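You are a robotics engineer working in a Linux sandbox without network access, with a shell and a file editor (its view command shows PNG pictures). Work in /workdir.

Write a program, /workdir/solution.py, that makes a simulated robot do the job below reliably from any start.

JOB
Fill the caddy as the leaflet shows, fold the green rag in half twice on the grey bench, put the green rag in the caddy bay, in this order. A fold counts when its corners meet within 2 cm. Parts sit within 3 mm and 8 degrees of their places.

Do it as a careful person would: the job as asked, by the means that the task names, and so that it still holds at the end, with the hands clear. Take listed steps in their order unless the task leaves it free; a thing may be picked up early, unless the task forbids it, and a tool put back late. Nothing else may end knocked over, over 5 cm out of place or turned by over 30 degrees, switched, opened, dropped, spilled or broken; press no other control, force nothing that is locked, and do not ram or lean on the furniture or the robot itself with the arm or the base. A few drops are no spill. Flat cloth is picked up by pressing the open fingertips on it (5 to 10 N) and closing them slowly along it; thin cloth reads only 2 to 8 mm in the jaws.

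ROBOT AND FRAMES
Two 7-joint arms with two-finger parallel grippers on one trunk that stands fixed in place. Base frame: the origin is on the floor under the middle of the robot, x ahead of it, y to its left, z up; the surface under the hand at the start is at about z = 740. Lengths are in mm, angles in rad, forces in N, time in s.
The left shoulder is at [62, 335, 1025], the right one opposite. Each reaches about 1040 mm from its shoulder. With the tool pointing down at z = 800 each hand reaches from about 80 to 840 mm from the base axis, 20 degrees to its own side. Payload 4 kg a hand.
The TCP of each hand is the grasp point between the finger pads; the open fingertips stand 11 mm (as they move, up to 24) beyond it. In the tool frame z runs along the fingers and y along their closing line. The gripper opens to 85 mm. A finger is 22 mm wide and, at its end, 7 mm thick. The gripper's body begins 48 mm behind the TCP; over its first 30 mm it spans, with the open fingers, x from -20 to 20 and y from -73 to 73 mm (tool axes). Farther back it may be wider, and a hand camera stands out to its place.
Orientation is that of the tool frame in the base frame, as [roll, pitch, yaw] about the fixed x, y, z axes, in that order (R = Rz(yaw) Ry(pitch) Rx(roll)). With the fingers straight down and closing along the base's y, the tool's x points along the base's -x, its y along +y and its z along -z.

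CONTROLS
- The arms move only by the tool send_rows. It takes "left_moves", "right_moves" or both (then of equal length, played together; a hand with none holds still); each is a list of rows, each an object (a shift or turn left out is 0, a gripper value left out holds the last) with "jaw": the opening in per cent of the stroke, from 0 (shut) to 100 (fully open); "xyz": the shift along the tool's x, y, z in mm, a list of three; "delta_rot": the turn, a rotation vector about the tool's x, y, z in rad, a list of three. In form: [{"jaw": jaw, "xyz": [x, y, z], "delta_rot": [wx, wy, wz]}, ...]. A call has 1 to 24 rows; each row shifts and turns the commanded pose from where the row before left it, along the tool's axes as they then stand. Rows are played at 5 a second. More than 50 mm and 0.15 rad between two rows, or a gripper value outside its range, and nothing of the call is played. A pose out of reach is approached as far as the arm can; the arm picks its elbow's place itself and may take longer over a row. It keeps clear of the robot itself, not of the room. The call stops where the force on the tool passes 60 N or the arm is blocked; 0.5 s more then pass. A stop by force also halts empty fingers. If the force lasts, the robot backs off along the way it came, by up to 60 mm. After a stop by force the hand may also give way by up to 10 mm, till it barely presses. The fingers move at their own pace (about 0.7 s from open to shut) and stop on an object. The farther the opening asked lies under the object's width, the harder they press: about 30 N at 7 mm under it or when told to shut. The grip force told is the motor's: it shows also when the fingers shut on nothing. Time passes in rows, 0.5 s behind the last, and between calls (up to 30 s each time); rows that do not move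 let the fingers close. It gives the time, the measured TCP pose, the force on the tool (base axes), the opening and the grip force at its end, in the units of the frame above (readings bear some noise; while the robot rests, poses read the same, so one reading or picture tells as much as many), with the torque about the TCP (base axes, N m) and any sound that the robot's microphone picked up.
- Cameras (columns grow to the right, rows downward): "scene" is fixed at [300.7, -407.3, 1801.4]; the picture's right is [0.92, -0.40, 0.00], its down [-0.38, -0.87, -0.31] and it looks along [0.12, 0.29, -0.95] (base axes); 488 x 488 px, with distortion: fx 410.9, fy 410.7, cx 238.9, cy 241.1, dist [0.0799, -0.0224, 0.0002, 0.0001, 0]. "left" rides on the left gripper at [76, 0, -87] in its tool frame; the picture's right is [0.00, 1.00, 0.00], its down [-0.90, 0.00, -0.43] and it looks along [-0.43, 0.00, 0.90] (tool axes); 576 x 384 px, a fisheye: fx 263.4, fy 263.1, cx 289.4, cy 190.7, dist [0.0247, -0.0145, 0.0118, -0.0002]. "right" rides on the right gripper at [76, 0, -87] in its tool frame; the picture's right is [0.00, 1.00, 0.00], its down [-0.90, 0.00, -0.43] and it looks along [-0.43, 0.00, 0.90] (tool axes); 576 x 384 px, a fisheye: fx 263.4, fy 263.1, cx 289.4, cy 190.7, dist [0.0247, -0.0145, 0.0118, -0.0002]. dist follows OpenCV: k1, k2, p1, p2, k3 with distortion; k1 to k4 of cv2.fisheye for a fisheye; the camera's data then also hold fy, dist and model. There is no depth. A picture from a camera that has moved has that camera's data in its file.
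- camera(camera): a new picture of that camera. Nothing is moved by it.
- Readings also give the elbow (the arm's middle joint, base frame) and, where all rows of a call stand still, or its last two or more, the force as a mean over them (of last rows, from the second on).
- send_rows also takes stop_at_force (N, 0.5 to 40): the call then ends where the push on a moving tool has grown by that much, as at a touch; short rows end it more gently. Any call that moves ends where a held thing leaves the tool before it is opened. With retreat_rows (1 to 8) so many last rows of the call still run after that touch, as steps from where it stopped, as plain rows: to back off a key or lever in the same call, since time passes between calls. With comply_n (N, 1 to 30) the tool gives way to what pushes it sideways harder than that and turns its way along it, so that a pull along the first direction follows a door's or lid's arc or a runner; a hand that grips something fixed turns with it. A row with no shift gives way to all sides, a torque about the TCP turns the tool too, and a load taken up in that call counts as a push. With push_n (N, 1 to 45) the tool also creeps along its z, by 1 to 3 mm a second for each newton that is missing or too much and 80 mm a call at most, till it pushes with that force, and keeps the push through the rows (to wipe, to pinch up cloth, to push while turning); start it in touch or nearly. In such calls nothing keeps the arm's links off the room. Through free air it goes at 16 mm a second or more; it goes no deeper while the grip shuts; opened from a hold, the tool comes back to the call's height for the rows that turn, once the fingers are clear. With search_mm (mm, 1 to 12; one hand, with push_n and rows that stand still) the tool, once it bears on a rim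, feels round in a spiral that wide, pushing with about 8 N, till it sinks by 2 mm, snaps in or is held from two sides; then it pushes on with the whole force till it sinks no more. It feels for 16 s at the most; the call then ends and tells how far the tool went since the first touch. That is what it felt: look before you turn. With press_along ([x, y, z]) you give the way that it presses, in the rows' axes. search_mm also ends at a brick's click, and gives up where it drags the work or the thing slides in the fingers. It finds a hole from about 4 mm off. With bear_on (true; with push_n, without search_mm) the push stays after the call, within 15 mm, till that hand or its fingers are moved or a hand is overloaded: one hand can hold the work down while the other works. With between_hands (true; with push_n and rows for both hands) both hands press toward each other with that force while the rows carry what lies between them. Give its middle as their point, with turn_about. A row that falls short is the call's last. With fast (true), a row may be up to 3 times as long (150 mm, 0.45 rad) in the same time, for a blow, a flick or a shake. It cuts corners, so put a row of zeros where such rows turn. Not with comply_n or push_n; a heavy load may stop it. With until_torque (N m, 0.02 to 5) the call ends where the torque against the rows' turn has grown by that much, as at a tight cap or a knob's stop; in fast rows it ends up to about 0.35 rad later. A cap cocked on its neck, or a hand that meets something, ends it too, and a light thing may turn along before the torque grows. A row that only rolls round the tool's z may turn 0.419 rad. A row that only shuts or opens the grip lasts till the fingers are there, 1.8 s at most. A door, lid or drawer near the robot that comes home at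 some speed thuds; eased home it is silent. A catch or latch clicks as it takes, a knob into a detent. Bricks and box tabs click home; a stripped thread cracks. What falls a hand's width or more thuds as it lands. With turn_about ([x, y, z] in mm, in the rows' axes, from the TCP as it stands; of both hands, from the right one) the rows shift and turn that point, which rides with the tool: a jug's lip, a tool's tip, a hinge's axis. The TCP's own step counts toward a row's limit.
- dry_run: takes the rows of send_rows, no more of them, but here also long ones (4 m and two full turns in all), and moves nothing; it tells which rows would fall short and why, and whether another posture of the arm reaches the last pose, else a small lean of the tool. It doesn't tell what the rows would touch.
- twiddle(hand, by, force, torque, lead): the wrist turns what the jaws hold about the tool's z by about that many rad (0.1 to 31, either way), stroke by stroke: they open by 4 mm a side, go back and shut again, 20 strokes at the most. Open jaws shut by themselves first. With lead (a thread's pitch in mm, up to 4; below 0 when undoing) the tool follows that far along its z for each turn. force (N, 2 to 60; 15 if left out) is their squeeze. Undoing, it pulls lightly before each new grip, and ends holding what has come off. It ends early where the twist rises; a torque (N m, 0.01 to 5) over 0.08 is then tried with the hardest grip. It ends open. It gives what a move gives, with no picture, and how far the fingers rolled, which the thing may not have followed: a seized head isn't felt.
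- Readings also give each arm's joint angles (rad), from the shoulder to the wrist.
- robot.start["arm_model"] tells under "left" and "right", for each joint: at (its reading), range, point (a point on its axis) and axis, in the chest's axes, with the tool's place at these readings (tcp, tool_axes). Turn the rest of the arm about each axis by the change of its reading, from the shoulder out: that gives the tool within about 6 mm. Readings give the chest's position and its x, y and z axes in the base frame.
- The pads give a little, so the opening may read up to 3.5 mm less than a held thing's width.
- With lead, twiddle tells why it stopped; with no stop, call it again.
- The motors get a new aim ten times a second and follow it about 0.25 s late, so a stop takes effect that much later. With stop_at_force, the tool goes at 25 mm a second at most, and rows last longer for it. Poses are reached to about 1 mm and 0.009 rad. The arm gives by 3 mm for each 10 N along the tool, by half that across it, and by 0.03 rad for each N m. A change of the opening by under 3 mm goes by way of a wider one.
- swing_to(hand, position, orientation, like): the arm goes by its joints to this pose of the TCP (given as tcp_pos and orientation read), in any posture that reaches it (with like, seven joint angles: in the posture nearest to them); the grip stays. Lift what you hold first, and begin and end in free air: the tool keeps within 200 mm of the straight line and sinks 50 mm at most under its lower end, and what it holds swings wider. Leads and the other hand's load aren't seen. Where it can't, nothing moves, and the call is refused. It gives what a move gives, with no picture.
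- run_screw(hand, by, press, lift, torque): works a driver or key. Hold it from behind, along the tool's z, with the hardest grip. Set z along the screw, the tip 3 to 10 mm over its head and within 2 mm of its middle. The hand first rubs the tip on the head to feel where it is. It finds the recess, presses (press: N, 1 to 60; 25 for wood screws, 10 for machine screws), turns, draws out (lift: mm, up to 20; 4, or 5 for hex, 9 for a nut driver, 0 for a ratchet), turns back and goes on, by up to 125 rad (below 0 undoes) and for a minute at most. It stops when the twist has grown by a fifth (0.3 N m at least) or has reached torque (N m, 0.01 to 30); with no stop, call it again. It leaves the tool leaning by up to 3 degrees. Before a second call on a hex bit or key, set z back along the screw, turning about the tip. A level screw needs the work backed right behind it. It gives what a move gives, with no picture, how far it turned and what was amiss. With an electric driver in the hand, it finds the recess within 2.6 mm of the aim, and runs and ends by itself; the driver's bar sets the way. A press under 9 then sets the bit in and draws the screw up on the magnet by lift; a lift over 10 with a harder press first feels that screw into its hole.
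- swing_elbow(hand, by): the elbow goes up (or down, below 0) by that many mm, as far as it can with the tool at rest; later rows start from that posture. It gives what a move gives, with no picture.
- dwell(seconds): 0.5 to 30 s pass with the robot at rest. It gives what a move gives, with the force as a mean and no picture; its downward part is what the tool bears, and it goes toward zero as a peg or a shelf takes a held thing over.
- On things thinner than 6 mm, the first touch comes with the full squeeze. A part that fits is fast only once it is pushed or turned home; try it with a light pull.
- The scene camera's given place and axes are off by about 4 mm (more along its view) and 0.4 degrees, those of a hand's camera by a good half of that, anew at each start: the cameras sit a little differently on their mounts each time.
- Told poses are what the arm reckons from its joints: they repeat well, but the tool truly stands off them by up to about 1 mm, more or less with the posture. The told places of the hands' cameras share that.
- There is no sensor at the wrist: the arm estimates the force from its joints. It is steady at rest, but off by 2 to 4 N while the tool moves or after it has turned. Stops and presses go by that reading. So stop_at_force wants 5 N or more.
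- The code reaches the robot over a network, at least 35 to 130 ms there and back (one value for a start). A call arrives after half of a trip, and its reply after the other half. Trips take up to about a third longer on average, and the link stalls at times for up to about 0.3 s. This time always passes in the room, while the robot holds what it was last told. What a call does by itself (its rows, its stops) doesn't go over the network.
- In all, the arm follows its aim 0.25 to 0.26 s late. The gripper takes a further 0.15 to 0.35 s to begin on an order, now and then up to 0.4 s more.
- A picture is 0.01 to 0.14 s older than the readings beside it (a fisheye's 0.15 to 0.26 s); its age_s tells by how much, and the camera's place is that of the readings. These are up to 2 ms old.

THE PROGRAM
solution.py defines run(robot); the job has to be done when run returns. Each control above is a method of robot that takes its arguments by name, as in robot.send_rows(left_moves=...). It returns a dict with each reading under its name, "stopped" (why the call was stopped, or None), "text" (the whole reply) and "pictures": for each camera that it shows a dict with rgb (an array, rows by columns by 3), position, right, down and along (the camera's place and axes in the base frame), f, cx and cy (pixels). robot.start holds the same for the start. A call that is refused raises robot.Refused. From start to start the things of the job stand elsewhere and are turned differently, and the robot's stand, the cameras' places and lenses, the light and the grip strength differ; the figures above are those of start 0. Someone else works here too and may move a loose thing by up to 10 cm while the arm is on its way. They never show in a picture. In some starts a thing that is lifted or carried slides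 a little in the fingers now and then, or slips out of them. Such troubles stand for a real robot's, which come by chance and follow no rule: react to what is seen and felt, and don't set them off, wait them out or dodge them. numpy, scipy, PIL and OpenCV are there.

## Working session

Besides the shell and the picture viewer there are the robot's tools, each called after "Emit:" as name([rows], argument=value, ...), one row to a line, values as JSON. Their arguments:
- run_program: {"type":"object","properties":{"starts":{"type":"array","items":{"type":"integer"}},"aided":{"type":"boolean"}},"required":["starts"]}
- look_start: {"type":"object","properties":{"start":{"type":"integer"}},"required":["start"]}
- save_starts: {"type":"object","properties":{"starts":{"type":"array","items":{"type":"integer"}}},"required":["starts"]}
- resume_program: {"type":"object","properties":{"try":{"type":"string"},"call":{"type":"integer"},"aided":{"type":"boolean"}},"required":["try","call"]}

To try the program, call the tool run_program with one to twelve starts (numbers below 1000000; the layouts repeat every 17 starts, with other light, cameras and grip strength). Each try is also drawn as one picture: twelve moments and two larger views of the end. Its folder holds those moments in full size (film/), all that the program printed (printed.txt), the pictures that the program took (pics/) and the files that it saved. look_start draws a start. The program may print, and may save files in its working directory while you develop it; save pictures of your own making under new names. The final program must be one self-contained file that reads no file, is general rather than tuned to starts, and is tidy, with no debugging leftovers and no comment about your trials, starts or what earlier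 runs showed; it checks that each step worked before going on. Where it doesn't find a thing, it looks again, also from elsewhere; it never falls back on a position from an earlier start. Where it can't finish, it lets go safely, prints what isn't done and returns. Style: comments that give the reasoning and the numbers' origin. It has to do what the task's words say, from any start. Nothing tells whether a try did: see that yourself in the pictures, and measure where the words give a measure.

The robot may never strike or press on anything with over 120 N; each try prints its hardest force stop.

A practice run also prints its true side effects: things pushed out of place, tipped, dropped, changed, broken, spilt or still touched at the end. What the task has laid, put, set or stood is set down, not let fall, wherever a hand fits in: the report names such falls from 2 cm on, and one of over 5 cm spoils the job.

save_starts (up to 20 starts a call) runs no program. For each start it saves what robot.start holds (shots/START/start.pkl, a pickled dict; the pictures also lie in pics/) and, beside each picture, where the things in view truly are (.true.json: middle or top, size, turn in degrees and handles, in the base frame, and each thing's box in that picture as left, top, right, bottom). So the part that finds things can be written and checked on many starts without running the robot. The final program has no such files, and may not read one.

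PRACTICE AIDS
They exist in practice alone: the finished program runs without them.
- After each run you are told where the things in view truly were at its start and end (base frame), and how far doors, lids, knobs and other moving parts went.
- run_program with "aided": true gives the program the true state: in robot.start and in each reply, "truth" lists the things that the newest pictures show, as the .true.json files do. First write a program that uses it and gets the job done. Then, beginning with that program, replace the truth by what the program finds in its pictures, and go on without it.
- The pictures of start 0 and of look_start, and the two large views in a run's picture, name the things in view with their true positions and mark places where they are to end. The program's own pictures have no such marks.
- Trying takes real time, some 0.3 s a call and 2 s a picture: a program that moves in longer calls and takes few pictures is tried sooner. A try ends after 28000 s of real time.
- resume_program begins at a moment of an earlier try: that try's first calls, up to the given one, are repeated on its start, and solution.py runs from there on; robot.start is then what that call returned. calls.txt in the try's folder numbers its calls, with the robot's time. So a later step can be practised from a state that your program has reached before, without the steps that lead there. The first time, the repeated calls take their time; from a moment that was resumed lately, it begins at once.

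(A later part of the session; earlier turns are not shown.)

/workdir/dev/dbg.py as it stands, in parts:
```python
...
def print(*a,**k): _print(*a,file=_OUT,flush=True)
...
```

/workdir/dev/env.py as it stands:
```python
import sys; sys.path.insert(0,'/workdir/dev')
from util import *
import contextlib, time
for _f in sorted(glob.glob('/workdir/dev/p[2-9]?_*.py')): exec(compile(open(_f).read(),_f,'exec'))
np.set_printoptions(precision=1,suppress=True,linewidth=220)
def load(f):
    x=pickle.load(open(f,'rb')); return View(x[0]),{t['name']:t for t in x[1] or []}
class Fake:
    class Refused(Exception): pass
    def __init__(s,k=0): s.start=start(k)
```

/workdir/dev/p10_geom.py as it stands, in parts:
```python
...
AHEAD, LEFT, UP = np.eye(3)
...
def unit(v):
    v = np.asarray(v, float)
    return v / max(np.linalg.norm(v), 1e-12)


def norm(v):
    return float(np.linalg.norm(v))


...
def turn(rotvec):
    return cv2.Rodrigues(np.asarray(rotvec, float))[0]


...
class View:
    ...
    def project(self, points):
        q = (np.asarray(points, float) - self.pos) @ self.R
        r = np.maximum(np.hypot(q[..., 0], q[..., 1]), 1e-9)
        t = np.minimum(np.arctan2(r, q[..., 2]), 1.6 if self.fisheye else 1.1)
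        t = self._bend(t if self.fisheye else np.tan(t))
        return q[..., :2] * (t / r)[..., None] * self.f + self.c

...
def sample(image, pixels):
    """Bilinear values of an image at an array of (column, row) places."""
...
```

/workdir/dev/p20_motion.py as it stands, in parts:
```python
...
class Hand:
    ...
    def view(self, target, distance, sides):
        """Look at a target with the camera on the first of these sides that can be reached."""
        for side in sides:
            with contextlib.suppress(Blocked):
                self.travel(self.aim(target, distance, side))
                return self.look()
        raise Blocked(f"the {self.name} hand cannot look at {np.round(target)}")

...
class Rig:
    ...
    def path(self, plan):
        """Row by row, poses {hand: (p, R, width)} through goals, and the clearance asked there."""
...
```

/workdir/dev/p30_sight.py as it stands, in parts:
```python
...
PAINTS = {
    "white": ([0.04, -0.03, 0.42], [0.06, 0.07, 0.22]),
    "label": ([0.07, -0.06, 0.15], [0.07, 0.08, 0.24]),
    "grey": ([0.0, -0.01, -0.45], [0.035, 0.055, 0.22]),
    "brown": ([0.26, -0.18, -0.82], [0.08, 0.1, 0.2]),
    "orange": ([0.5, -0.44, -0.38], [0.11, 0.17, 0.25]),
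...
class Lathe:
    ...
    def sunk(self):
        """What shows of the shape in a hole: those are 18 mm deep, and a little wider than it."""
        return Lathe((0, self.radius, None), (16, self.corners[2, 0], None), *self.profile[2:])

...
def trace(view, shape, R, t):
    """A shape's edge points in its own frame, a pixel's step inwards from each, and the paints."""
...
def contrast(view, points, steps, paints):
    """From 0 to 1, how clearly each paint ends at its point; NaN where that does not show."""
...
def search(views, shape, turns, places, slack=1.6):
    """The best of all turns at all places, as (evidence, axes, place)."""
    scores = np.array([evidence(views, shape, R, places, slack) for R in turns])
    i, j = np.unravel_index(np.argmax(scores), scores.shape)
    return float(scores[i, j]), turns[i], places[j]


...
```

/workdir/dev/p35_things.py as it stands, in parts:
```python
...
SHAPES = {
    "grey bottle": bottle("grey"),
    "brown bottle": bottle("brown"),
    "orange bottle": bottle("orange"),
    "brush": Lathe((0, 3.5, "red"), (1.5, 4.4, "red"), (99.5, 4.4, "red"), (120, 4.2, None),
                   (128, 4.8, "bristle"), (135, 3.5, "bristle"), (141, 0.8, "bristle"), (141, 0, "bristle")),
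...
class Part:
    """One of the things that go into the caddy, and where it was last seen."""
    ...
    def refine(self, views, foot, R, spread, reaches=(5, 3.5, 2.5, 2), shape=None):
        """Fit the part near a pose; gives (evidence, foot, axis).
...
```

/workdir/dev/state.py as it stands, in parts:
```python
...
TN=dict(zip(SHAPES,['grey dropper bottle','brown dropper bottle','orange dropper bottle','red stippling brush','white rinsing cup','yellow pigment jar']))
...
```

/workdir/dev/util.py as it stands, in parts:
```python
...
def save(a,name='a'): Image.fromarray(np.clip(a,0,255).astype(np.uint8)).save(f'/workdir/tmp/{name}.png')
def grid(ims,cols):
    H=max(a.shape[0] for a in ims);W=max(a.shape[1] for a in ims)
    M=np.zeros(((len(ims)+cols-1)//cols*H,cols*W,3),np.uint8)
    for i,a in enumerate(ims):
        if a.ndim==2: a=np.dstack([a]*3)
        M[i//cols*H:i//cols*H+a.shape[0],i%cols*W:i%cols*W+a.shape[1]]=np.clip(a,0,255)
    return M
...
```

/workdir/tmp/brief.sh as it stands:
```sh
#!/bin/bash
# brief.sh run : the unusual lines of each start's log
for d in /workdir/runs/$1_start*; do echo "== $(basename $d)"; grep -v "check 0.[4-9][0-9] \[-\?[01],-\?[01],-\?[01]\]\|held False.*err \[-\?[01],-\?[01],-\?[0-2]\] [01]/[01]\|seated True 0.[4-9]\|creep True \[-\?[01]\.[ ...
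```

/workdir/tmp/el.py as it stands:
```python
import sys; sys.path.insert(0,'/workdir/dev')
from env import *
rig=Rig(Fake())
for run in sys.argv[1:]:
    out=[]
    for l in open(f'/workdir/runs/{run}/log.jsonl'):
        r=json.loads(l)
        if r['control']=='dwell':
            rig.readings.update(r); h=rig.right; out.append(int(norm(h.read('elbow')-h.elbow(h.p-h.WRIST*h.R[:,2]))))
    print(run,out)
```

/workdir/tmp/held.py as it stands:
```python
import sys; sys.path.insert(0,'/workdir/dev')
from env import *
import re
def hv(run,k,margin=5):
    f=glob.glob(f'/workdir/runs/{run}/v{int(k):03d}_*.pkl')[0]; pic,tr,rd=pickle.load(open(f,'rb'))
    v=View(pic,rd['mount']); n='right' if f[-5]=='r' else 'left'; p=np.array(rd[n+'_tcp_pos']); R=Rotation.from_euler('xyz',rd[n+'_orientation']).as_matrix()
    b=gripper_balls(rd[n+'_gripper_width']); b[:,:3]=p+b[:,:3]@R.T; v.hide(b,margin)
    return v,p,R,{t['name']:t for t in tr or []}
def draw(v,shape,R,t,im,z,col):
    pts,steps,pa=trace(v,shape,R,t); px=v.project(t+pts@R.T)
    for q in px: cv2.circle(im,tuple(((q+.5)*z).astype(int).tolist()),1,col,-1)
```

Emit:
run_program(starts=[21,29,25,30], aided=true)

```text
start 21: the program ran to its end; ended at 504 s after 286 calls; force stops 0; side effects: none; picture: runs/042_start21/film.png
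truly, at the start (base frame, mm): paint caddy middle [414.0, -33.0, 757.0], turned 79.0 degrees; orange dropper bottle middle [464.0, -411.0, 779.0], turned 81.0 degrees; brown dropper bottle middle [418.0, -601.0, 779.0], turned -125.0 degrees; grey dropper bottle middle [543.0, -604.0, 779.0], turned 169.0 degrees; yellow pigment jar middle [254.0, -303.0, 758.0], turned 90.0 degrees; white rinsing cup middle [488.0, -343.0, 768.0], turned -117.0 degrees; red stippling brush middle [358.0, -353.0, 818.0], turned -87.0 degrees; green rag middle [429.0, 209.0, 768.0], its own corners [[410.0, 240.0, 741.0], [353.0, 148.0, 742.0], [389.0, 221.0, 813.0], [519.0, 241.0, 742.0]], 20% lying open; grey bench top [625.0, -20.0, 740.0], turned -90.0 degrees; caddy bay top [426.0, 28.0, 746.0], turned 79.0 degrees; paint caddy leaflet middle [701.0, -119.0, 873.0], turned -96.0 degrees; bottle board middle [363.0, -353.0, 753.0], turned -87.0 degrees
truly, at the end (base frame, mm): paint caddy middle [414.0, -33.0, 757.0], turned 79.0 degrees; orange dropper bottle middle [464.0, -411.0, 779.0], turned 81.0 degrees; brown dropper bottle middle [418.0, -601.0, 779.0], turned -125.0 degrees; grey dropper bottle middle [535.0, -410.0, 752.0], turned 39.0 degrees; yellow pigment jar middle [254.0, -303.0, 758.0], turned 90.0 degrees; white rinsing cup middle [488.0, -343.0, 768.0], turned -117.0 degrees; red stippling brush middle [358.0, -353.0, 818.0], turned -87.0 degrees; green rag middle [429.0, 209.0, 768.0], its own corners [[410.0, 240.0, 741.0], [353.0, 148.0, 742.0], [389.0, 221.0, 813.0], [519.0, 241.0, 742.0]], 20% lying open; grey bench top [625.0, -20.0, 740.0], turned -90.0 degrees; caddy bay top [426.0, 28.0, 746.0], turned 79.0 degrees; bottle board middle [363.0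, -353.0, 753.0], turned -87.0 degrees; paint caddy leaflet middle [701.0, -119.0, 873.0], turned -96.0 degrees

start 29: the program ran to its end; ended at 414 s after 258 calls; force stops 0; side effects: none; picture: runs/042_start29/film.png
truly, at the start (base frame, mm): paint caddy middle [489.0, -94.0, 757.0], turned 72.0 degrees; orange dropper bottle middle [444.0, -558.0, 779.0], turned -46.0 degrees; brown dropper bottle middle [427.0, -359.0, 787.0], turned 166.0 degrees; grey dropper bottle middle [579.0, -421.0, 752.0], turned -98.0 degrees; yellow pigment jar middle [354.0, -342.0, 761.0], turned -113.0 degrees; white rinsing cup middle [654.0, -600.0, 768.0], turned 24.0 degrees; red stippling brush middle [469.0, -410.0, 818.0], turned -94.0 degrees; green rag middle [503.0, 232.0, 765.0], its own corners [[511.0, 268.0, 762.0], [406.0, 253.0, 744.0], [456.0, 277.0, 788.0], [608.0, 265.0, 741.0]], 21% lying open; caddy bay top [508.0, -35.0, 746.0], turned 72.0 degrees; bottle board middle [474.0, -410.0, 753.0], turned -94.0 degrees; paint caddy leaflet middle [779.0, -157.0, 873.0], turned -92.0 degrees
truly, at the end (base frame, mm): paint caddy middle [486.0, -94.0, 757.0], turned 72.0 degrees; orange dropper bottle middle [507.0, -245.0, 785.0], turned -121.0 degrees; brown dropper bottle middle [445.0, -224.0, 785.0], turned 46.0 degrees; grey dropper bottle middle [381.0, -204.0, 785.0], turned 140.0 degrees; yellow pigment jar middle [507.0, -184.0, 767.0], turned 157.0 degrees; white rinsing cup middle [416.0, -154.0, 774.0], turned 85.0 degrees; red stippling brush middle [473.0, -149.0, 816.0], turned 11.0 degrees; green rag middle [503.0, 232.0, 765.0], its own corners [[511.0, 268.0, 762.0], [406.0, 253.0, 744.0], [456.0, 277.0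, 788.0], [608.0, 265.0, 741.0]], 21% lying open; grey bench top [725.0, -70.0, 740.0], turned -90.0 degrees; caddy bay top [506.0, -36.0, 746.0], turned 72.0 degrees; bottle board middle [474.0, -410.0, 753.0], turned -94.0 degrees; paint caddy leaflet middle [779.0, -157.0, 873.0], turned -92.0 degrees

start 25: the program ran to its end; ended at 489 s after 286 calls; force stops 0; side effects: none; picture: runs/042_start25/film.png
truly, at the start (base frame, mm): paint caddy middle [524.0, -154.0, 757.0], turned 66.0 degrees; orange dropper bottle middle [616.0, -393.0, 779.0], turned -40.0 degrees; brown dropper bottle middle [591.0, -543.0, 779.0], turned -94.0 degrees; grey dropper bottle middle [652.0, -539.0, 779.0], turned 78.0 degrees; yellow pigment jar middle [547.0, -405.0, 769.0], turned -11.0 degrees; white rinsing cup middle [428.0, -530.0, 774.0], turned 101.0 degrees; red stippling brush middle [499.0, -489.0, 818.0], turned -90.0 degrees; green rag middle [505.0, 169.0, 763.0], its own corners [[521.0, 202.0, 741.0], [424.0, 175.0, 741.0], [454.0, 184.0, 781.0], [629.0, 207.0, 741.0]], 20% lying open; grey bench top [775.0, -120.0, 740.0], turned -90.0 degrees; caddy bay top [550.0, -98.0, 746.0], turned 66.0 degrees; bottle board middle [504.0, -489.0, 753.0], turned -90.0 degrees
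truly, at the end (base frame, mm): paint caddy middle [525.0, -154.0, 757.0], turned 66.0 degrees; orange dropper bottle middle [529.0, -306.0, 785.0], turned 110.0 degrees; brown dropper bottle middle [469.0, -278.0, 785.0], turned 56.0 degrees; grey dropper bottle middle [409.0, -250.0, 785.0], turned -116.0 degrees; yellow pigment jar middle [536.0, -244.0, 767.0], turned -129.0 degrees; white rinsing cup middle [449.0, -206.0, 774.0], turned 7.0 degrees; red stippling brush middle [510.0, -209.0, 817.0], turned -90.0 degrees; green rag middle [505.0, 169.0, 763.0], its own corners [[521.0, 202.0, 741.0], [424.0, 175.0, 741.0], [454.0, 184.0, 781.0], [629.0, 207.0, 741.0]], 20% lying open; grey bench top [775.0, -120.0, 740.0], turned -90.0 degrees; caddy bay top [550.0, -98.0, 746.0], turned 66.0 degrees; bottle board middle [515.0, -486.0, 753.0], turned -87.0 degrees

start 30: the program ran to its end; ended at 301 s after 186 calls; force stops 0; side effects: none; picture: runs/042_start30/film.png
truly, at the start (base frame, mm): paint caddy middle [386.0, -133.0, 757.0], turned 111.0 degrees; orange dropper bottle middle [480.0, -621.0, 779.0], turned -28.0 degrees; brown dropper bottle middle [489.0, -397.0, 779.0], turned -45.0 degrees; grey dropper bottle middle [247.0, -416.0, 779.0], turned -87.0 degrees; yellow pigment jar middle [370.0, -505.0, 769.0], turned -92.0 degrees; white rinsing cup middle [522.0, -494.0, 768.0], turned 79.0 degrees; red stippling brush middle [350.0, -447.0, 818.0], turned -94.0 degrees; green rag middle [415.0, 176.0, 764.0], its own corners [[432.0, 210.0, 741.0], [338.0, 187.0, 741.0], [344.0, 195.0, 778.0], [511.0, 211.0, 741.0]], 19% lying open; grey bench top [625.0, -70.0, 740.0], turned -90.0 degrees; caddy bay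 top [364.0, -74.0, 746.0], turned 111.0 degrees; bottle board middle [355.0, -448.0, 753.0], turned -94.0 degrees; paint caddy leaflet middle [710.0, -179.0, 873.0], turned -76.0 degrees
truly, at the end (base frame, mm): paint caddy middle [386.0, -133.0, 757.0], turned 111.0 degrees; orange dropper bottle middle [480.0, -621.0, 779.0], turned -28.0 degrees; brown dropper bottle middle [489.0, -397.0, 779.0], turned -45.0 degrees; grey dropper bottle middle [247.0, -416.0, 779.0], turned -87.0 degrees; yellow pigment jar middle [370.0, -505.0, 769.0], turned -92.0 degrees; white rinsing cup middle [522.0, -494.0, 768.0], turned 79.0 degrees; red stippling brush middle [350.0, -447.0, 818.0], turned -94.0 degrees; green rag middle [415.0, 176.0, 764.0], its own corners [[432.0, 210.0, 741.0], [338.0, 187.0, 741.0], [344.0, 195.0, 778.0], [511.0, 211.0, 741.0]], 19% lying open; grey bench top [625.0, -70.0, 740.0], turned -90.0 degrees; caddy bay top [364.0, -74.0, 746.0], turned 111.0 degrees; paint caddy leaflet middle [710.0, -179.0, 873.0], turned -76.0 degrees; bottle board middle [355.0, -448.0, 753.0], turned -94.0 degrees
```

```bash
cd /workdir/tmp; ./brief.sh 042; python3 el.py 042_start21 042_start29
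```

```text
== 042_start21
[38 v10 t=78] site 206 603 -644 cad [0.1,-0.6] 0.3 [-0.1,-0.2,-0.3,-0.2,0.2,-0.5]
[50 v14 t=91] found gre 0.57 [0,0,0] 0/0 bro 0.79 [0,1,0] 0/0 ora 0.73 [0,1,0] 0/0 bru 0.79 [1,0,0] 0/0 cup 0.67 [0,1,0] 0/0 jar 0.76 [1,0,-1] 87/90
[58 v16 t=113]  check 0.27 [1,0,0] 0/0
[65 v17 t=123]  held True 0.14 0.28 w24.8 [10.3,0.0,48.6] > [3.7,0.3,73.6] [22.6,0.0] err [2,1,-25] 23/0 cad [1.0,0.3] 0.2
[68 v17 t=133]  creep False [100.9,183.2,-39.5] [-2,0,4]
trying again: the grey bottle is not where it seems to be
[76 v19 t=146]  held False 0.32 0.32 w24.8 [3.7,0.3,73.6] > [3.2,0.1,74.4] [0.2,0.0] err [10,5,-23] 1/22 cad [0.7,0.6] 0.3
[79 v19 t=153]  creep False [0.2,0.5,-25.5] [0,0,-1]
[83 v20 t=157]  seated False 0.26 [28,14,2] 1/89
[97 v24 t=174] found gre 0.59 [0,1,1] 90/89 bro 0.78 [0,1,0] 0/0 ora 0.73 [0,1,0] 0/0 bru 0.80 [1,0,0] 0/0 cup 0.69 [0,1,0] 0/0 jar 0.78 [1,0,0] 88/90
[97 v24 t=174] plan grey bottle lean 1.57 d3 side 0.7 ('[558,-441,752]', '[-0.6,0.8,0.0]')
[112 v27 t=202]  held False 0.69 0.68 w24.8 [37.4,0.0,20.4] > [36.4,-0.1,21.1] [0.0,-0.0] err [0,0,0] 90/89 cad [0.8,0.6] 0.3
[116 v27 t=209]  creep True [234.6,-286.5,-11.7] [0,0,0]
[131 v31 t=228] found gre 0.42 [0,1,-1] 90/90 bro 0.78 [0,0,0] 0/0 ora 0.73 [0,1,0] 0/0 bru 0.78 [1,0,0] 0/0 cup 0.68 [0,1,0] 0/0 jar 0.75 [1,0,-1] 88/90
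[138 v33 t=258] found gre 0.48 [0,1,-1] 90/90
[138 v33 t=258] plan grey bottle lean 1.57 d11 side -0.9 ('[529,-516,752]', '[-0.5,0.9,0.0]')
[153 v36 t=278]  held False 0.63 0.63 w24.8 [37.5,0.0,12.8] > [37.3,0.3,13.1] [-0.0,0.0] err [0,0,0] 90/90 cad [0.5,0.7] 0.3
[157 v36 t=284]  creep True [205.7,-362.1,-11.2] [2,1,0]
[171 v40 t=302] found gre 0.48 [0,1,-1] 89/90 bro 0.78 [0,1,0] 0/0 ora 0.72 [0,1,0] 0/0 bru 0.78 [1,0,0] 0/0 cup 0.69 [0,1,0] 0/0 jar 0.75 [1,0,-1] 88/90
[171 v40 t=302] plan grey bottle lean 1.57 d11 side -1.1 ('[558,-441,752]', '[-0.6,0.8,0.0]')
[187 v43 t=332]  held False 0.63 0.64 w24.8 [36.9,0.0,13.5] > [37.1,0.3,13.7] [0.0,-0.0] err [0,0,0] 90/89 cad [0.7,0.8] 0.3
[191 v43 t=338]  creep True [234.0,-287.1,-10.8] [1,0,1]
[205 v47 t=356] found gre 0.42 [1,0,-1] 90/90 bro 0.78 [0,1,0] 0/0 ora 0.73 [0,1,0] 0/0 bru 0.77 [1,0,0] 0/0 cup 0.66 [0,1,0] 0/0 jar 0.76 [1,0,-1] 88/90
[212 v49 t=383] found gre 0.48 [0,0,-2] 90/90
[212 v49 t=383] plan grey bottle lean 1.57 d11 side -0.9 ('[529,-516,752]', '[-0.5,0.9,0.0]')
[227 v52 t=403]  held False 0.63 0.62 w24.3 [36.5,-0.0,12.9] > [35.6,0.4,14.0] [0.0,-0.0] err [0,1,0] 90/89 cad [0.6,0.4] 0.3
[231 v52 t=409]  creep True [205.8,-362.6,-11.4] [1,-2,-1]
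[245 v56 t=428] found gre 0.49 [1,1,0] 90/90 bro 0.79 [0,1,0] 0/0 ora 0.73 [0,1,0] 0/0 bru 0.80 [0,0,0] 0/0 cup 0.68 [0,1,0] 0/0 jar 0.78 [1,0,-1] 88/90
[245 v56 t=428] plan grey bottle lean 1.57 d11 side -1.1 ('[558,-441,752]', '[-0.6,0.8,0.0]')
[261 v59 t=456]  held False 0.64 0.65 w24.3 [36.3,0.0,13.0] > [35.8,0.3,14.0] [0.0,-0.1] err [0,1,0] 89/89 cad [0.6,0.6] 0.2
[265 v59 t=462]  creep True [234.7,-286.8,-11.6] [0,-2,2]
[279 v63 t=481] found gre 0.42 [0,0,0] 90/90 bro 0.78 [0,1,0] 0/0 ora 0.74 [0,1,0] 0/0 bru 0.79 [0,0,0] 0/0 cup 0.67 [0,1,0] 0/0 jar 0.80 [1,0,-1] 88/90
[286 v65 t=503] found gre 0.48 [0,0,1] 92/90
[286 v65 t=503] TROUBLE the grey bottle is not in its hole
== 042_start25
[38 v10 t=76] site 357 505 -744 cad [0.6,0.5] -0.4 [0.3,0.6,1.0,-0.6,1.1,0.1]
[50 v14 t=90] found gre 0.47 [1,1,0] 0/0 bro 0.77 [0,0,0] 0/0 ora 0.74 [0,0,0] 0/0 bru 0.80 [1,1,0] 0/0 cup 0.76 [0,0,0] 23/23 jar 0.83 [0,1,0] 0/0
[58 v16 t=110]  check 0.27 [0,0,0] 0/0
[139 v29 t=237]  held True 0.52 0.66 w9.1 [-0.0,-0.0,103.8] > [-7.0,-0.1,121.4] [4.4,0.0] err [-1,0,-18] 4/0 cad [0.5,-0.3] -0.2
[142 v29 t=246]  creep True [43.8,109.3,-35.9] [0,0,0]
[144 v30 t=247]  held True 0.39 0.59 w9.1 [-7.0,-0.1,121.4] > [-6.0,-0.1,103.1] [5.6,-0.0] err [7,-1,0] 6/4 cad [0.5,-0.3] -0.2
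[148 v31 t=251]  held False 0.43 0.51 w9.1 [-6.0,-0.1,103.1] > [-4.5,-0.2,103.5] [-1.3,0.0] err [6,-2,1] 1/10 cad [0.6,-0.2] -0.3
[152 v31 t=257]  creep True [-0.5,0.1,-0.3] [0,0,0]
[154 v32 t=258]  held False 0.56 0.63 w9.1 [-4.5,-0.2,103.5] > [-3.1,0.1,103.4] [-0.1,0.0] err [7,-2,0] 0/8 cad [0.3,-0.3] -0.3
[159 v32 t=265]  creep True [-0.1,0.1,-0.2] [-1,0,0]
  !160 ['the right tool went since the first touch: [-1.8, -0.6, -2.4]']
[162 v33 t=283]  held False 0.61 0.61 w9.1 [-3.1,0.1,103.4] > [0.3,-0.4,101.0] [-1.6,0.0] err [9,-2,2] 2/10 cad [-0.4,-0.2] -0.2
[167 v33 t=291]  creep True [0.4,-0.1,-12.7] [1,1,0]
[171 v34 t=296]  seated True 0.37 [-4,2,5] 0/4
[171 v34 t=296] plan cup lean 0.15 d11 side -1.6 ('[445,-654,740]', '[0.0,0.0,1.0]')
trying again: the cup is not where it was
[193 v40 t=328] found cup 0.88 [0,0,0] 91/90 jar 0.78 [0,0,0] 0/0
[193 v40 t=328] plan cup lean -1.05 d3 side 2.9 ('[445,-654,740]', '[0.0,0.0,1.0]')
[202 v42 t=349]  check 0.51 [-2,-1,1] 89/90
[214 v43 t=368]  creep True [-3.1,-448.6,-22.9] [0,-1,1]
[230 v47 t=392] found cup 0.80 [1,0,0] 0/0 jar 0.79 [0,0,0] 0/0
[286 v56 t=489] DONE
== 042_start29
[37 v10 t=73] site 306 553 -691 cad [-0.4,-0.0] 0.2 [1.1,1.9,-5.6,1.7,-1.3,-1.2]
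[49 v14 t=86] found gre 0.48 [1,0,0] 89/90 bro 0.77 [0,0,0] 0/0 ora 0.81 [0,0,0] 0/0 bru 0.78 [0,0,0] 0/0 cup 0.79 [0,-1,0] 0/0 jar 0.80 [0,0,0] 0/0
[49 v14 t=86] plan grey bottle lean -1.05 d7 side -0.1 ('[610,-361,740]', '[0.0,0.0,1.0]')
[57 v16 t=102]  check 0.35 [0,0,1] 90/90
[67 v17 t=117]  creep True [225.4,-156.9,-24.5] [1,0,2]
[82 v21 t=139] found gre 0.49 [0,0,0] 0/0 bro 0.76 [0,0,0] 0/0 ora 0.81 [0,0,0] 0/0 bru 0.79 [0,0,0] 0/0 cup 0.78 [0,0,0] 0/0 jar 0.76 [0,1,0] 0/0
[138 v31 t=226]  check 0.36 [0,0,0] 0/0
[201 v40 t=324]  creep True [0.8,0.1,-3.4] [0,0,1]
[203 v41 t=325]  held True 0.16 0.55 w44.1 [0.7,0.9,49.9] > [5.4,0.7,46.7] [-2.5,-0.0] err [3,2,4] 3/1 cad [0.5,-1.3] 0.0
[208 v41 t=331]  creep True [0.8,0.4,3.4] [2,-1,0]
  !209 ['the right tool went since the first touch: [-0.3, -0.4, -1.0]']
[211 v42 t=349]  held False 0.57 0.57 w44.1 [5.4,0.7,46.7] > [-2.1,0.4,48.7] [8.1,0.0] err [1,0,2] 8/8 cad [-0.1,-0.5] -0.0
[216 v42 t=355]  creep True [0.7,-0.1,-2.3] [1,-1,1]
  !217 STOP stopped in row 3 (right hand): it sank and bears again, or is held from two sides; the commanded pose is now the measured one
  !217 ['the right tool went since the first touch: [-2.8, 0.4, -13.6]']
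[243 v47 t=394]  seated False 0.42 [-1,0,-1] 0/0
[255 v51 t=411] found jar 0.52 [-1,0,2] 0/0
[258 v52 t=414] DONE
== 042_start30
[38 v10 t=78] site 205 553 -691 cad [-0.4,0.1] -0.5 [0.3,-0.3,1.4,0.8,-0.1,-0.3]
[50 v14 t=92] found gre 0.59 [-1,1,0] 0/0 bro 0.69 [-1,0,0] 0/0 ora 0.78 [0,0,0] 0/0 bru 0.68 [-1,0,0] 0/0 cup 0.80 [-1,0,0] 0/0 jar 0.83 [-1,0,0] 0/0
[53 v15 t=102]  check 0.52 [-2,1,0] 0/0
trying again: the grey bottle is not where it was
[72 v20 t=128] found gre 0.53 [-1,1,0] 0/0 bro 0.70 [-1,0,0] 0/0 ora 0.76 [-1,0,0] 0/0 bru 0.76 [0,0,0] 0/0 cup 0.80 [-1,0,0] 0/0 jar 0.79 [-1,0,0] 0/0
[75 v21 t=135]  check 0.51 [-2,1,0] 0/0
trying again: the grey bottle is not where it was
[95 v26 t=163] found gre 0.50 [-1,0,0] 0/0 bro 0.69 [-1,0,0] 0/0 ora 0.77 [-1,0,0] 0/0 bru 0.77 [0,-1,0] 0/0 cup 0.80 [-1,0,0] 0/0 jar 0.80 [-1,-1,0] 0/0
[98 v27 t=170]  check 0.53 [-2,1,0] 0/0
trying again: the grey bottle is not where it was
[118 v32 t=197] found gre 0.47 [-1,0,0] 0/0 bro 0.71 [-1,0,0] 0/0 ora 0.77 [0,0,0] 0/0 bru 0.76 [0,-1,0] 0/0 cup 0.80 [-1,0,0] 0/0 jar 0.83 [-1,-1,0] 0/0
[121 v33 t=204]  check 0.53 [-2,1,0] 0/0
trying again: the grey bottle is not where it was
[141 v38 t=232] found gre 0.51 [-1,1,0] 0/0 bro 0.69 [-1,0,0] 0/0 ora 0.77 [0,0,0] 0/0 bru 0.77 [0,-1,0] 0/0 cup 0.81 [-1,0,0] 0/0 jar 0.81 [0,-1,0] 0/0
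[144 v39 t=239]  check 0.50 [-2,1,0] 0/0
trying again: the grey bottle is not where it was
[164 v44 t=267] found gre 0.53 [-1,1,0] 0/0 bro 0.68 [-1,0,0] 0/0 ora 0.77 [-1,0,0] 0/0 bru 0.76 [-1,0,0] 0/0 cup 0.81 [-1,0,0] 0/0 jar 0.83 [-1,0,0] 0/0
trying again: the grey bottle is not where it was
[186 v50 t=301] found gre 0.53 [-1,1,0] 0/0 bro 0.69 [-1,0,0] 0/0 ora 0.78 [0,0,0] 0/0 bru 0.76 [0,-1,0] 0/0 cup 0.80 [-1,-1,0] 0/0 jar 0.82 [-1,0,0] 0/0
[186 v50 t=301] TROUBLE the grey bottle is not in its hole
042_start21 [0, 0, 11, 28, 40, 32, 18, 4, 31, 31, 3, 47, 64, 57, 64, 69, 60, 11, 14, 11, 10, 89, 72, 31, 15, 19, 70, 6, 39, 54, 46, 99, 27, 31, 31, 37, 10, 32, 45, 36, 93, 91, 16, 14, 31, 37, 28, 78, 17, 42, 41, 47, 6, 38, 55, 46, 107, 107, 46, 3, 47, 61, 57, 119, 3]
042_start29 [16, 16, 6, 1, 3, 2, 6, 47, 0, 0, 4, 5, 11, 6, 11, 10, 170, 4, 3, 2, 2, 6, 6, 75, 71, 61, 62, 114, 111, 107, 108, 115, 114, 85, 92, 0, 0, 7, 8, 36, 38, 34, 38, 8, 8, 23, 26, 0, 18, 35, 32, 18]
```

```bash
cd /workdir/tmp; export OMP_NUM_THREADS=1; cat > h2.py <<'E'
from held import *
from state import TN
def cases(runs,what=' held'):
    for run in runs:
        name=None
        for l in open(f'/workdir/runs/{run}/out.txt'):
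            m=re.search(r'plan (\w+ bottle|brush|cup|jar)',l)
            if m: name=m.group(1); n=0
            m=re.match(r'\[\d+ v(\d+) t=\d+\] '+what,l)
            if m:
                n+=1
                if n!=(2 if what==' check' else 1): continue
                v,p,R,tr=hv(run,int(m.group(1))); t=tr.get(TN[name])
                if t and t['tilt']<=1: yield run,int(m.group(1)),name,v,p,R,np.array(t['centre'])-UP*SHAPES[name].height/2
def crisp(view,shape,R,t,pads,pivot,angles,shifts):
    points,steps,_=trace(view,shape,R,t)
    keep=(np.abs(steps@pads)<0.6*np.linalg.norm(steps,axis=1))&(sample(view.clear,view.project(t+points@R.T))>.99)
    ring=np.unique(np.round(points[keep,2]*3+np.hypot(points[keep,0],points[keep,1])),return_inverse=True)[1]
    arms=t+points[keep]@R.T-pivot
    at=pivot+np.array([arms@turn(pads*a).T for a in angles])[:,None]+shifts[:,None]
    a,b=(sample(view.smooth,view.project(at+w*steps[keep])) for w in (-1,1))
    jump=np.linalg.norm(a-b,axis=-1)/((a+b).mean(-1)/2+25)
    return np.mean([np.log(0.1+jump[...,ring==k].mean(-1)) for k in set(ring)],axis=0),len(set(ring))
H={'bottle':37,'brush':90,'cup':39,'jar':33}
if __name__=='__main__':
  runs=[os.path.basename(d) for d in sorted(glob.glob('/workdir/runs/04[12]_*'))]
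  for what in(' check',' held'):
   out={}
   for run,k,name,v,p,R,foot in cases(runs,what):
    pads=R[:,1]; lev=unit(np.cross(-UP,pads)); sh=SHAPES[name]
    if what==' held': foot=foot-pads*((foot-p)@pads)
    elif name=='brush': sh=sh.sunk()
    piv=foot+UP*H[name.split()[-1]]; xs=np.arange(-4,4.1,.25); s,n=crisp(v,sh,np.eye(3),foot,pads,piv,[0],xs[:,None]*lev); x0=xs[s[0].argmax()]
    txt=f'{x0:.1f}'
    if what==' held':
        foot=foot+x0*lev; piv=piv+x0*lev; an=np.arange(-.3,.301,.01); zs=np.arange(-10,20.1,.5)
        s2,_=crisp(v,sh,np.eye(3),foot,pads,piv,an,zs[:,None]*-UP); i,j=np.unravel_index(s2.argmax(),s2.shape)
        ft=np.abs(an)[:,None]*H[name.split()[-1]]; far=(ft>2.5)|(np.abs(zs)>3)[None]; near=(ft<1.01)&(np.abs(zs)<1.01)[None]
        txt+=f'({np.degrees(an[i]):.0f},{zs[j]:.0f}|{s2[near].max()-s2[far].max():.2f})'
    out.setdefault(name,[]).append(txt)
   for n,o in out.items(): print(what,n,' '.join(o))
E
python3 h2.py; python3 - <<'E'
import json
last=None
for l in open('/workdir/runs/042_start25/log.jsonl'):
    r=json.loads(l); t={x['name']:x for x in r.get('truth') or []}
    if 'bottle board' in t and 'white rinsing cup' in t:
        c=(t['bottle board']['centre'],t['white rinsing cup']['centre'],t['white rinsing cup']['tilt'])
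        if c!=last: print(r['n'],r['control'],c,r.get('right_tcp_pos')); last=c
E
```

```text
 check grey bottle 0.8 0.2 1.2 -0.8 0.0 0.2
 check brown bottle 0.0 -0.2 0.8 0.0 0.2
 check orange bottle 0.5 1.2 0.0 0.0 0.2
 check brush 1.0 1.0 0.2 0.0 1.2
 check cup 0.5 0.2 0.8 -0.5 -0.5
 check jar -0.2 -0.5 -0.8 0.8 -1.2 -1.0
 held grey bottle 0.8(0,0|0.07) 0.8(1,0|0.08) 0.5(1,0|0.30) -0.5(1,0|0.18) 0.5(1,0|0.19) 1.2(0,0|0.14) 0.2(1,0|0.33)
 held brown bottle 0.8(-11,-6|-0.03) 0.8(0,0|0.24) 0.0(0,0|0.07) 0.5(1,0|0.02) 0.5(1,0|0.22)
 held orange bottle 1.0(1,0|0.13) 0.8(1,0|0.22) 0.0(1,0|0.33) -0.2(0,0|0.23) 0.0(0,0|0.12)
 held brush 1.2(5,2|-0.20) 0.8(0,0|0.05) 1.8(4,2|-0.38) 0.0(7,3|-0.12) 1.0(6,3|-0.21)
 held cup 0.2(0,0|0.29) 0.2(1,-0|0.37) 0.2(1,-0|0.33) 0.2(0,0|0.24) 0.8(-1,0|0.56) -0.5(0,0|0.39) 0.0(1,0|0.31)
 held jar 0.5(-2,0|0.22) -1.2(-2,0|0.19) -0.2(-1,0|0.33) -1.2(-2,0|0.11)
1 swing_elbow ([504.0, -489.0, 753.0], [428.0, -530.0, 774.0], 23) [496.7, -474.0, 1036.4]
177 send_rows ([515.0, -486.0, 753.0], [423.0, -532.0, 762.0], 90) [420.3, -532.2, 789.7]
180 send_rows ([515.0, -486.0, 753.0], [424.0, -532.0, 762.0], 89) [420.3, -532.2, 790.1]
181 send_rows ([515.0, -486.0, 753.0], [424.0, -532.0, 762.0], 90) [420.8, -533.1, 860.0]
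205 send_rows ([515.0, -486.0, 753.0], [424.0, -533.0, 762.0], 90) [406.9, -537.7, 779.1]
206 send_rows ([515.0, -486.0, 753.0], [425.0, -532.0, 790.0], 90) [407.6, -537.4, 806.7]
207 swing_elbow ([515.0, -486.0, 753.0], [424.0, -533.0, 790.0], 90) [407.4, -537.7, 807.2]
208 send_rows ([515.0, -486.0, 753.0], [444.0, -655.0, 802.0], 1) [456.7, -642.7, 819.1]
211 send_rows ([515.0, -486.0, 753.0], [444.0, -655.0, 776.0], 0) [456.5, -642.0, 792.9]
213 send_rows ([515.0, -486.0, 753.0], [445.0, -655.0, 768.0], 0) [457.3, -641.8, 785.3]
214 send_rows ([515.0, -486.0, 753.0], [445.0, -654.0, 768.0], 0) [457.4, -641.7, 785.4]
243 send_rows ([515.0, -486.0, 753.0], [445.0, -654.0, 796.0], 0) [444.7, -653.6, 818.1]
244 send_rows ([515.0, -486.0, 753.0], [449.0, -356.0, 902.0], 0) [449.1, -355.6, 923.2]
245 send_rows ([515.0, -486.0, 753.0], [450.0, -206.0, 822.0], 0) [450.4, -206.1, 843.4]
248 send_rows ([515.0, -486.0, 753.0], [449.0, -205.0, 795.0], 1) [448.2, -205.3, 816.4]
249 send_rows ([515.0, -486.0, 753.0], [449.0, -206.0, 795.0], 1) [448.3, -206.2, 816.6]
250 send_rows ([515.0, -486.0, 753.0], [449.0, -206.0, 774.0], 0) [448.4, -206.3, 795.8]
```

```bash
cd /workdir/tmp; export OMP_NUM_THREADS=1; cat > g2.py <<'E'
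from held import *
ims=[]
for k in(39,40,45,46):
    v,p,R,tr=hv('042_start30',k); foot=np.array([247,-416,740.]); P=Part('grey bottle'); print(k,p,P.refine([v],foot,np.eye(3),[4,4,.01,1e-4,1e-4],(7,4,2.5)))
    pts,st,pa=trace(v,P.shape,np.eye(3),foot); c=contrast(v,foot+pts,1.6*st,pa); print([(list(PAINTS)[q],int((pa==q).sum()),round(float(np.nanmean(c[pa==q])),2)) for q in sorted(set(pa))])
    ims.append(cv2.resize(v.rgb[40:360,130:450],None,fx=.9,fy=.9))
save(grid(ims,4))
E
python3 g2.py 2>&1 | grep -v "Warn\|nanmean"
```

```text
39 [ 247.9 -418.2  860.7] (0.5033033392619678, array([ 245.4, -415. ,  740. ]), array([0., 0., 1.]))
[('white', 34, 0.37), ('label', 26, 0.5), ('grey', 70, 0.34)]
40 [ 247.8 -419.7  788.8] (0.19609908393787492, array([ 245.1, -414.2,  740. ]), array([-0., -0.,  1.]))
[('white', 52, 0.06), ('label', 36, 0.08), ('grey', 93, 0.3)]
45 [ 247.5 -420.2  862.3] (0.5159181466886733, array([ 245.6, -414.5,  740. ]), array([0., 0., 1.]))
[('white', 31, 0.37), ('label', 26, 0.41), ('grey', 70, 0.41)]
46 [ 249.4 -420.2  788.2] (0.17142588553871516, array([ 244.9, -414.4,  740. ]), array([-0., -0.,  1.]))
[('white', 49, 0.06), ('label', 36, 0.06), ('grey', 91, 0.21)]
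```

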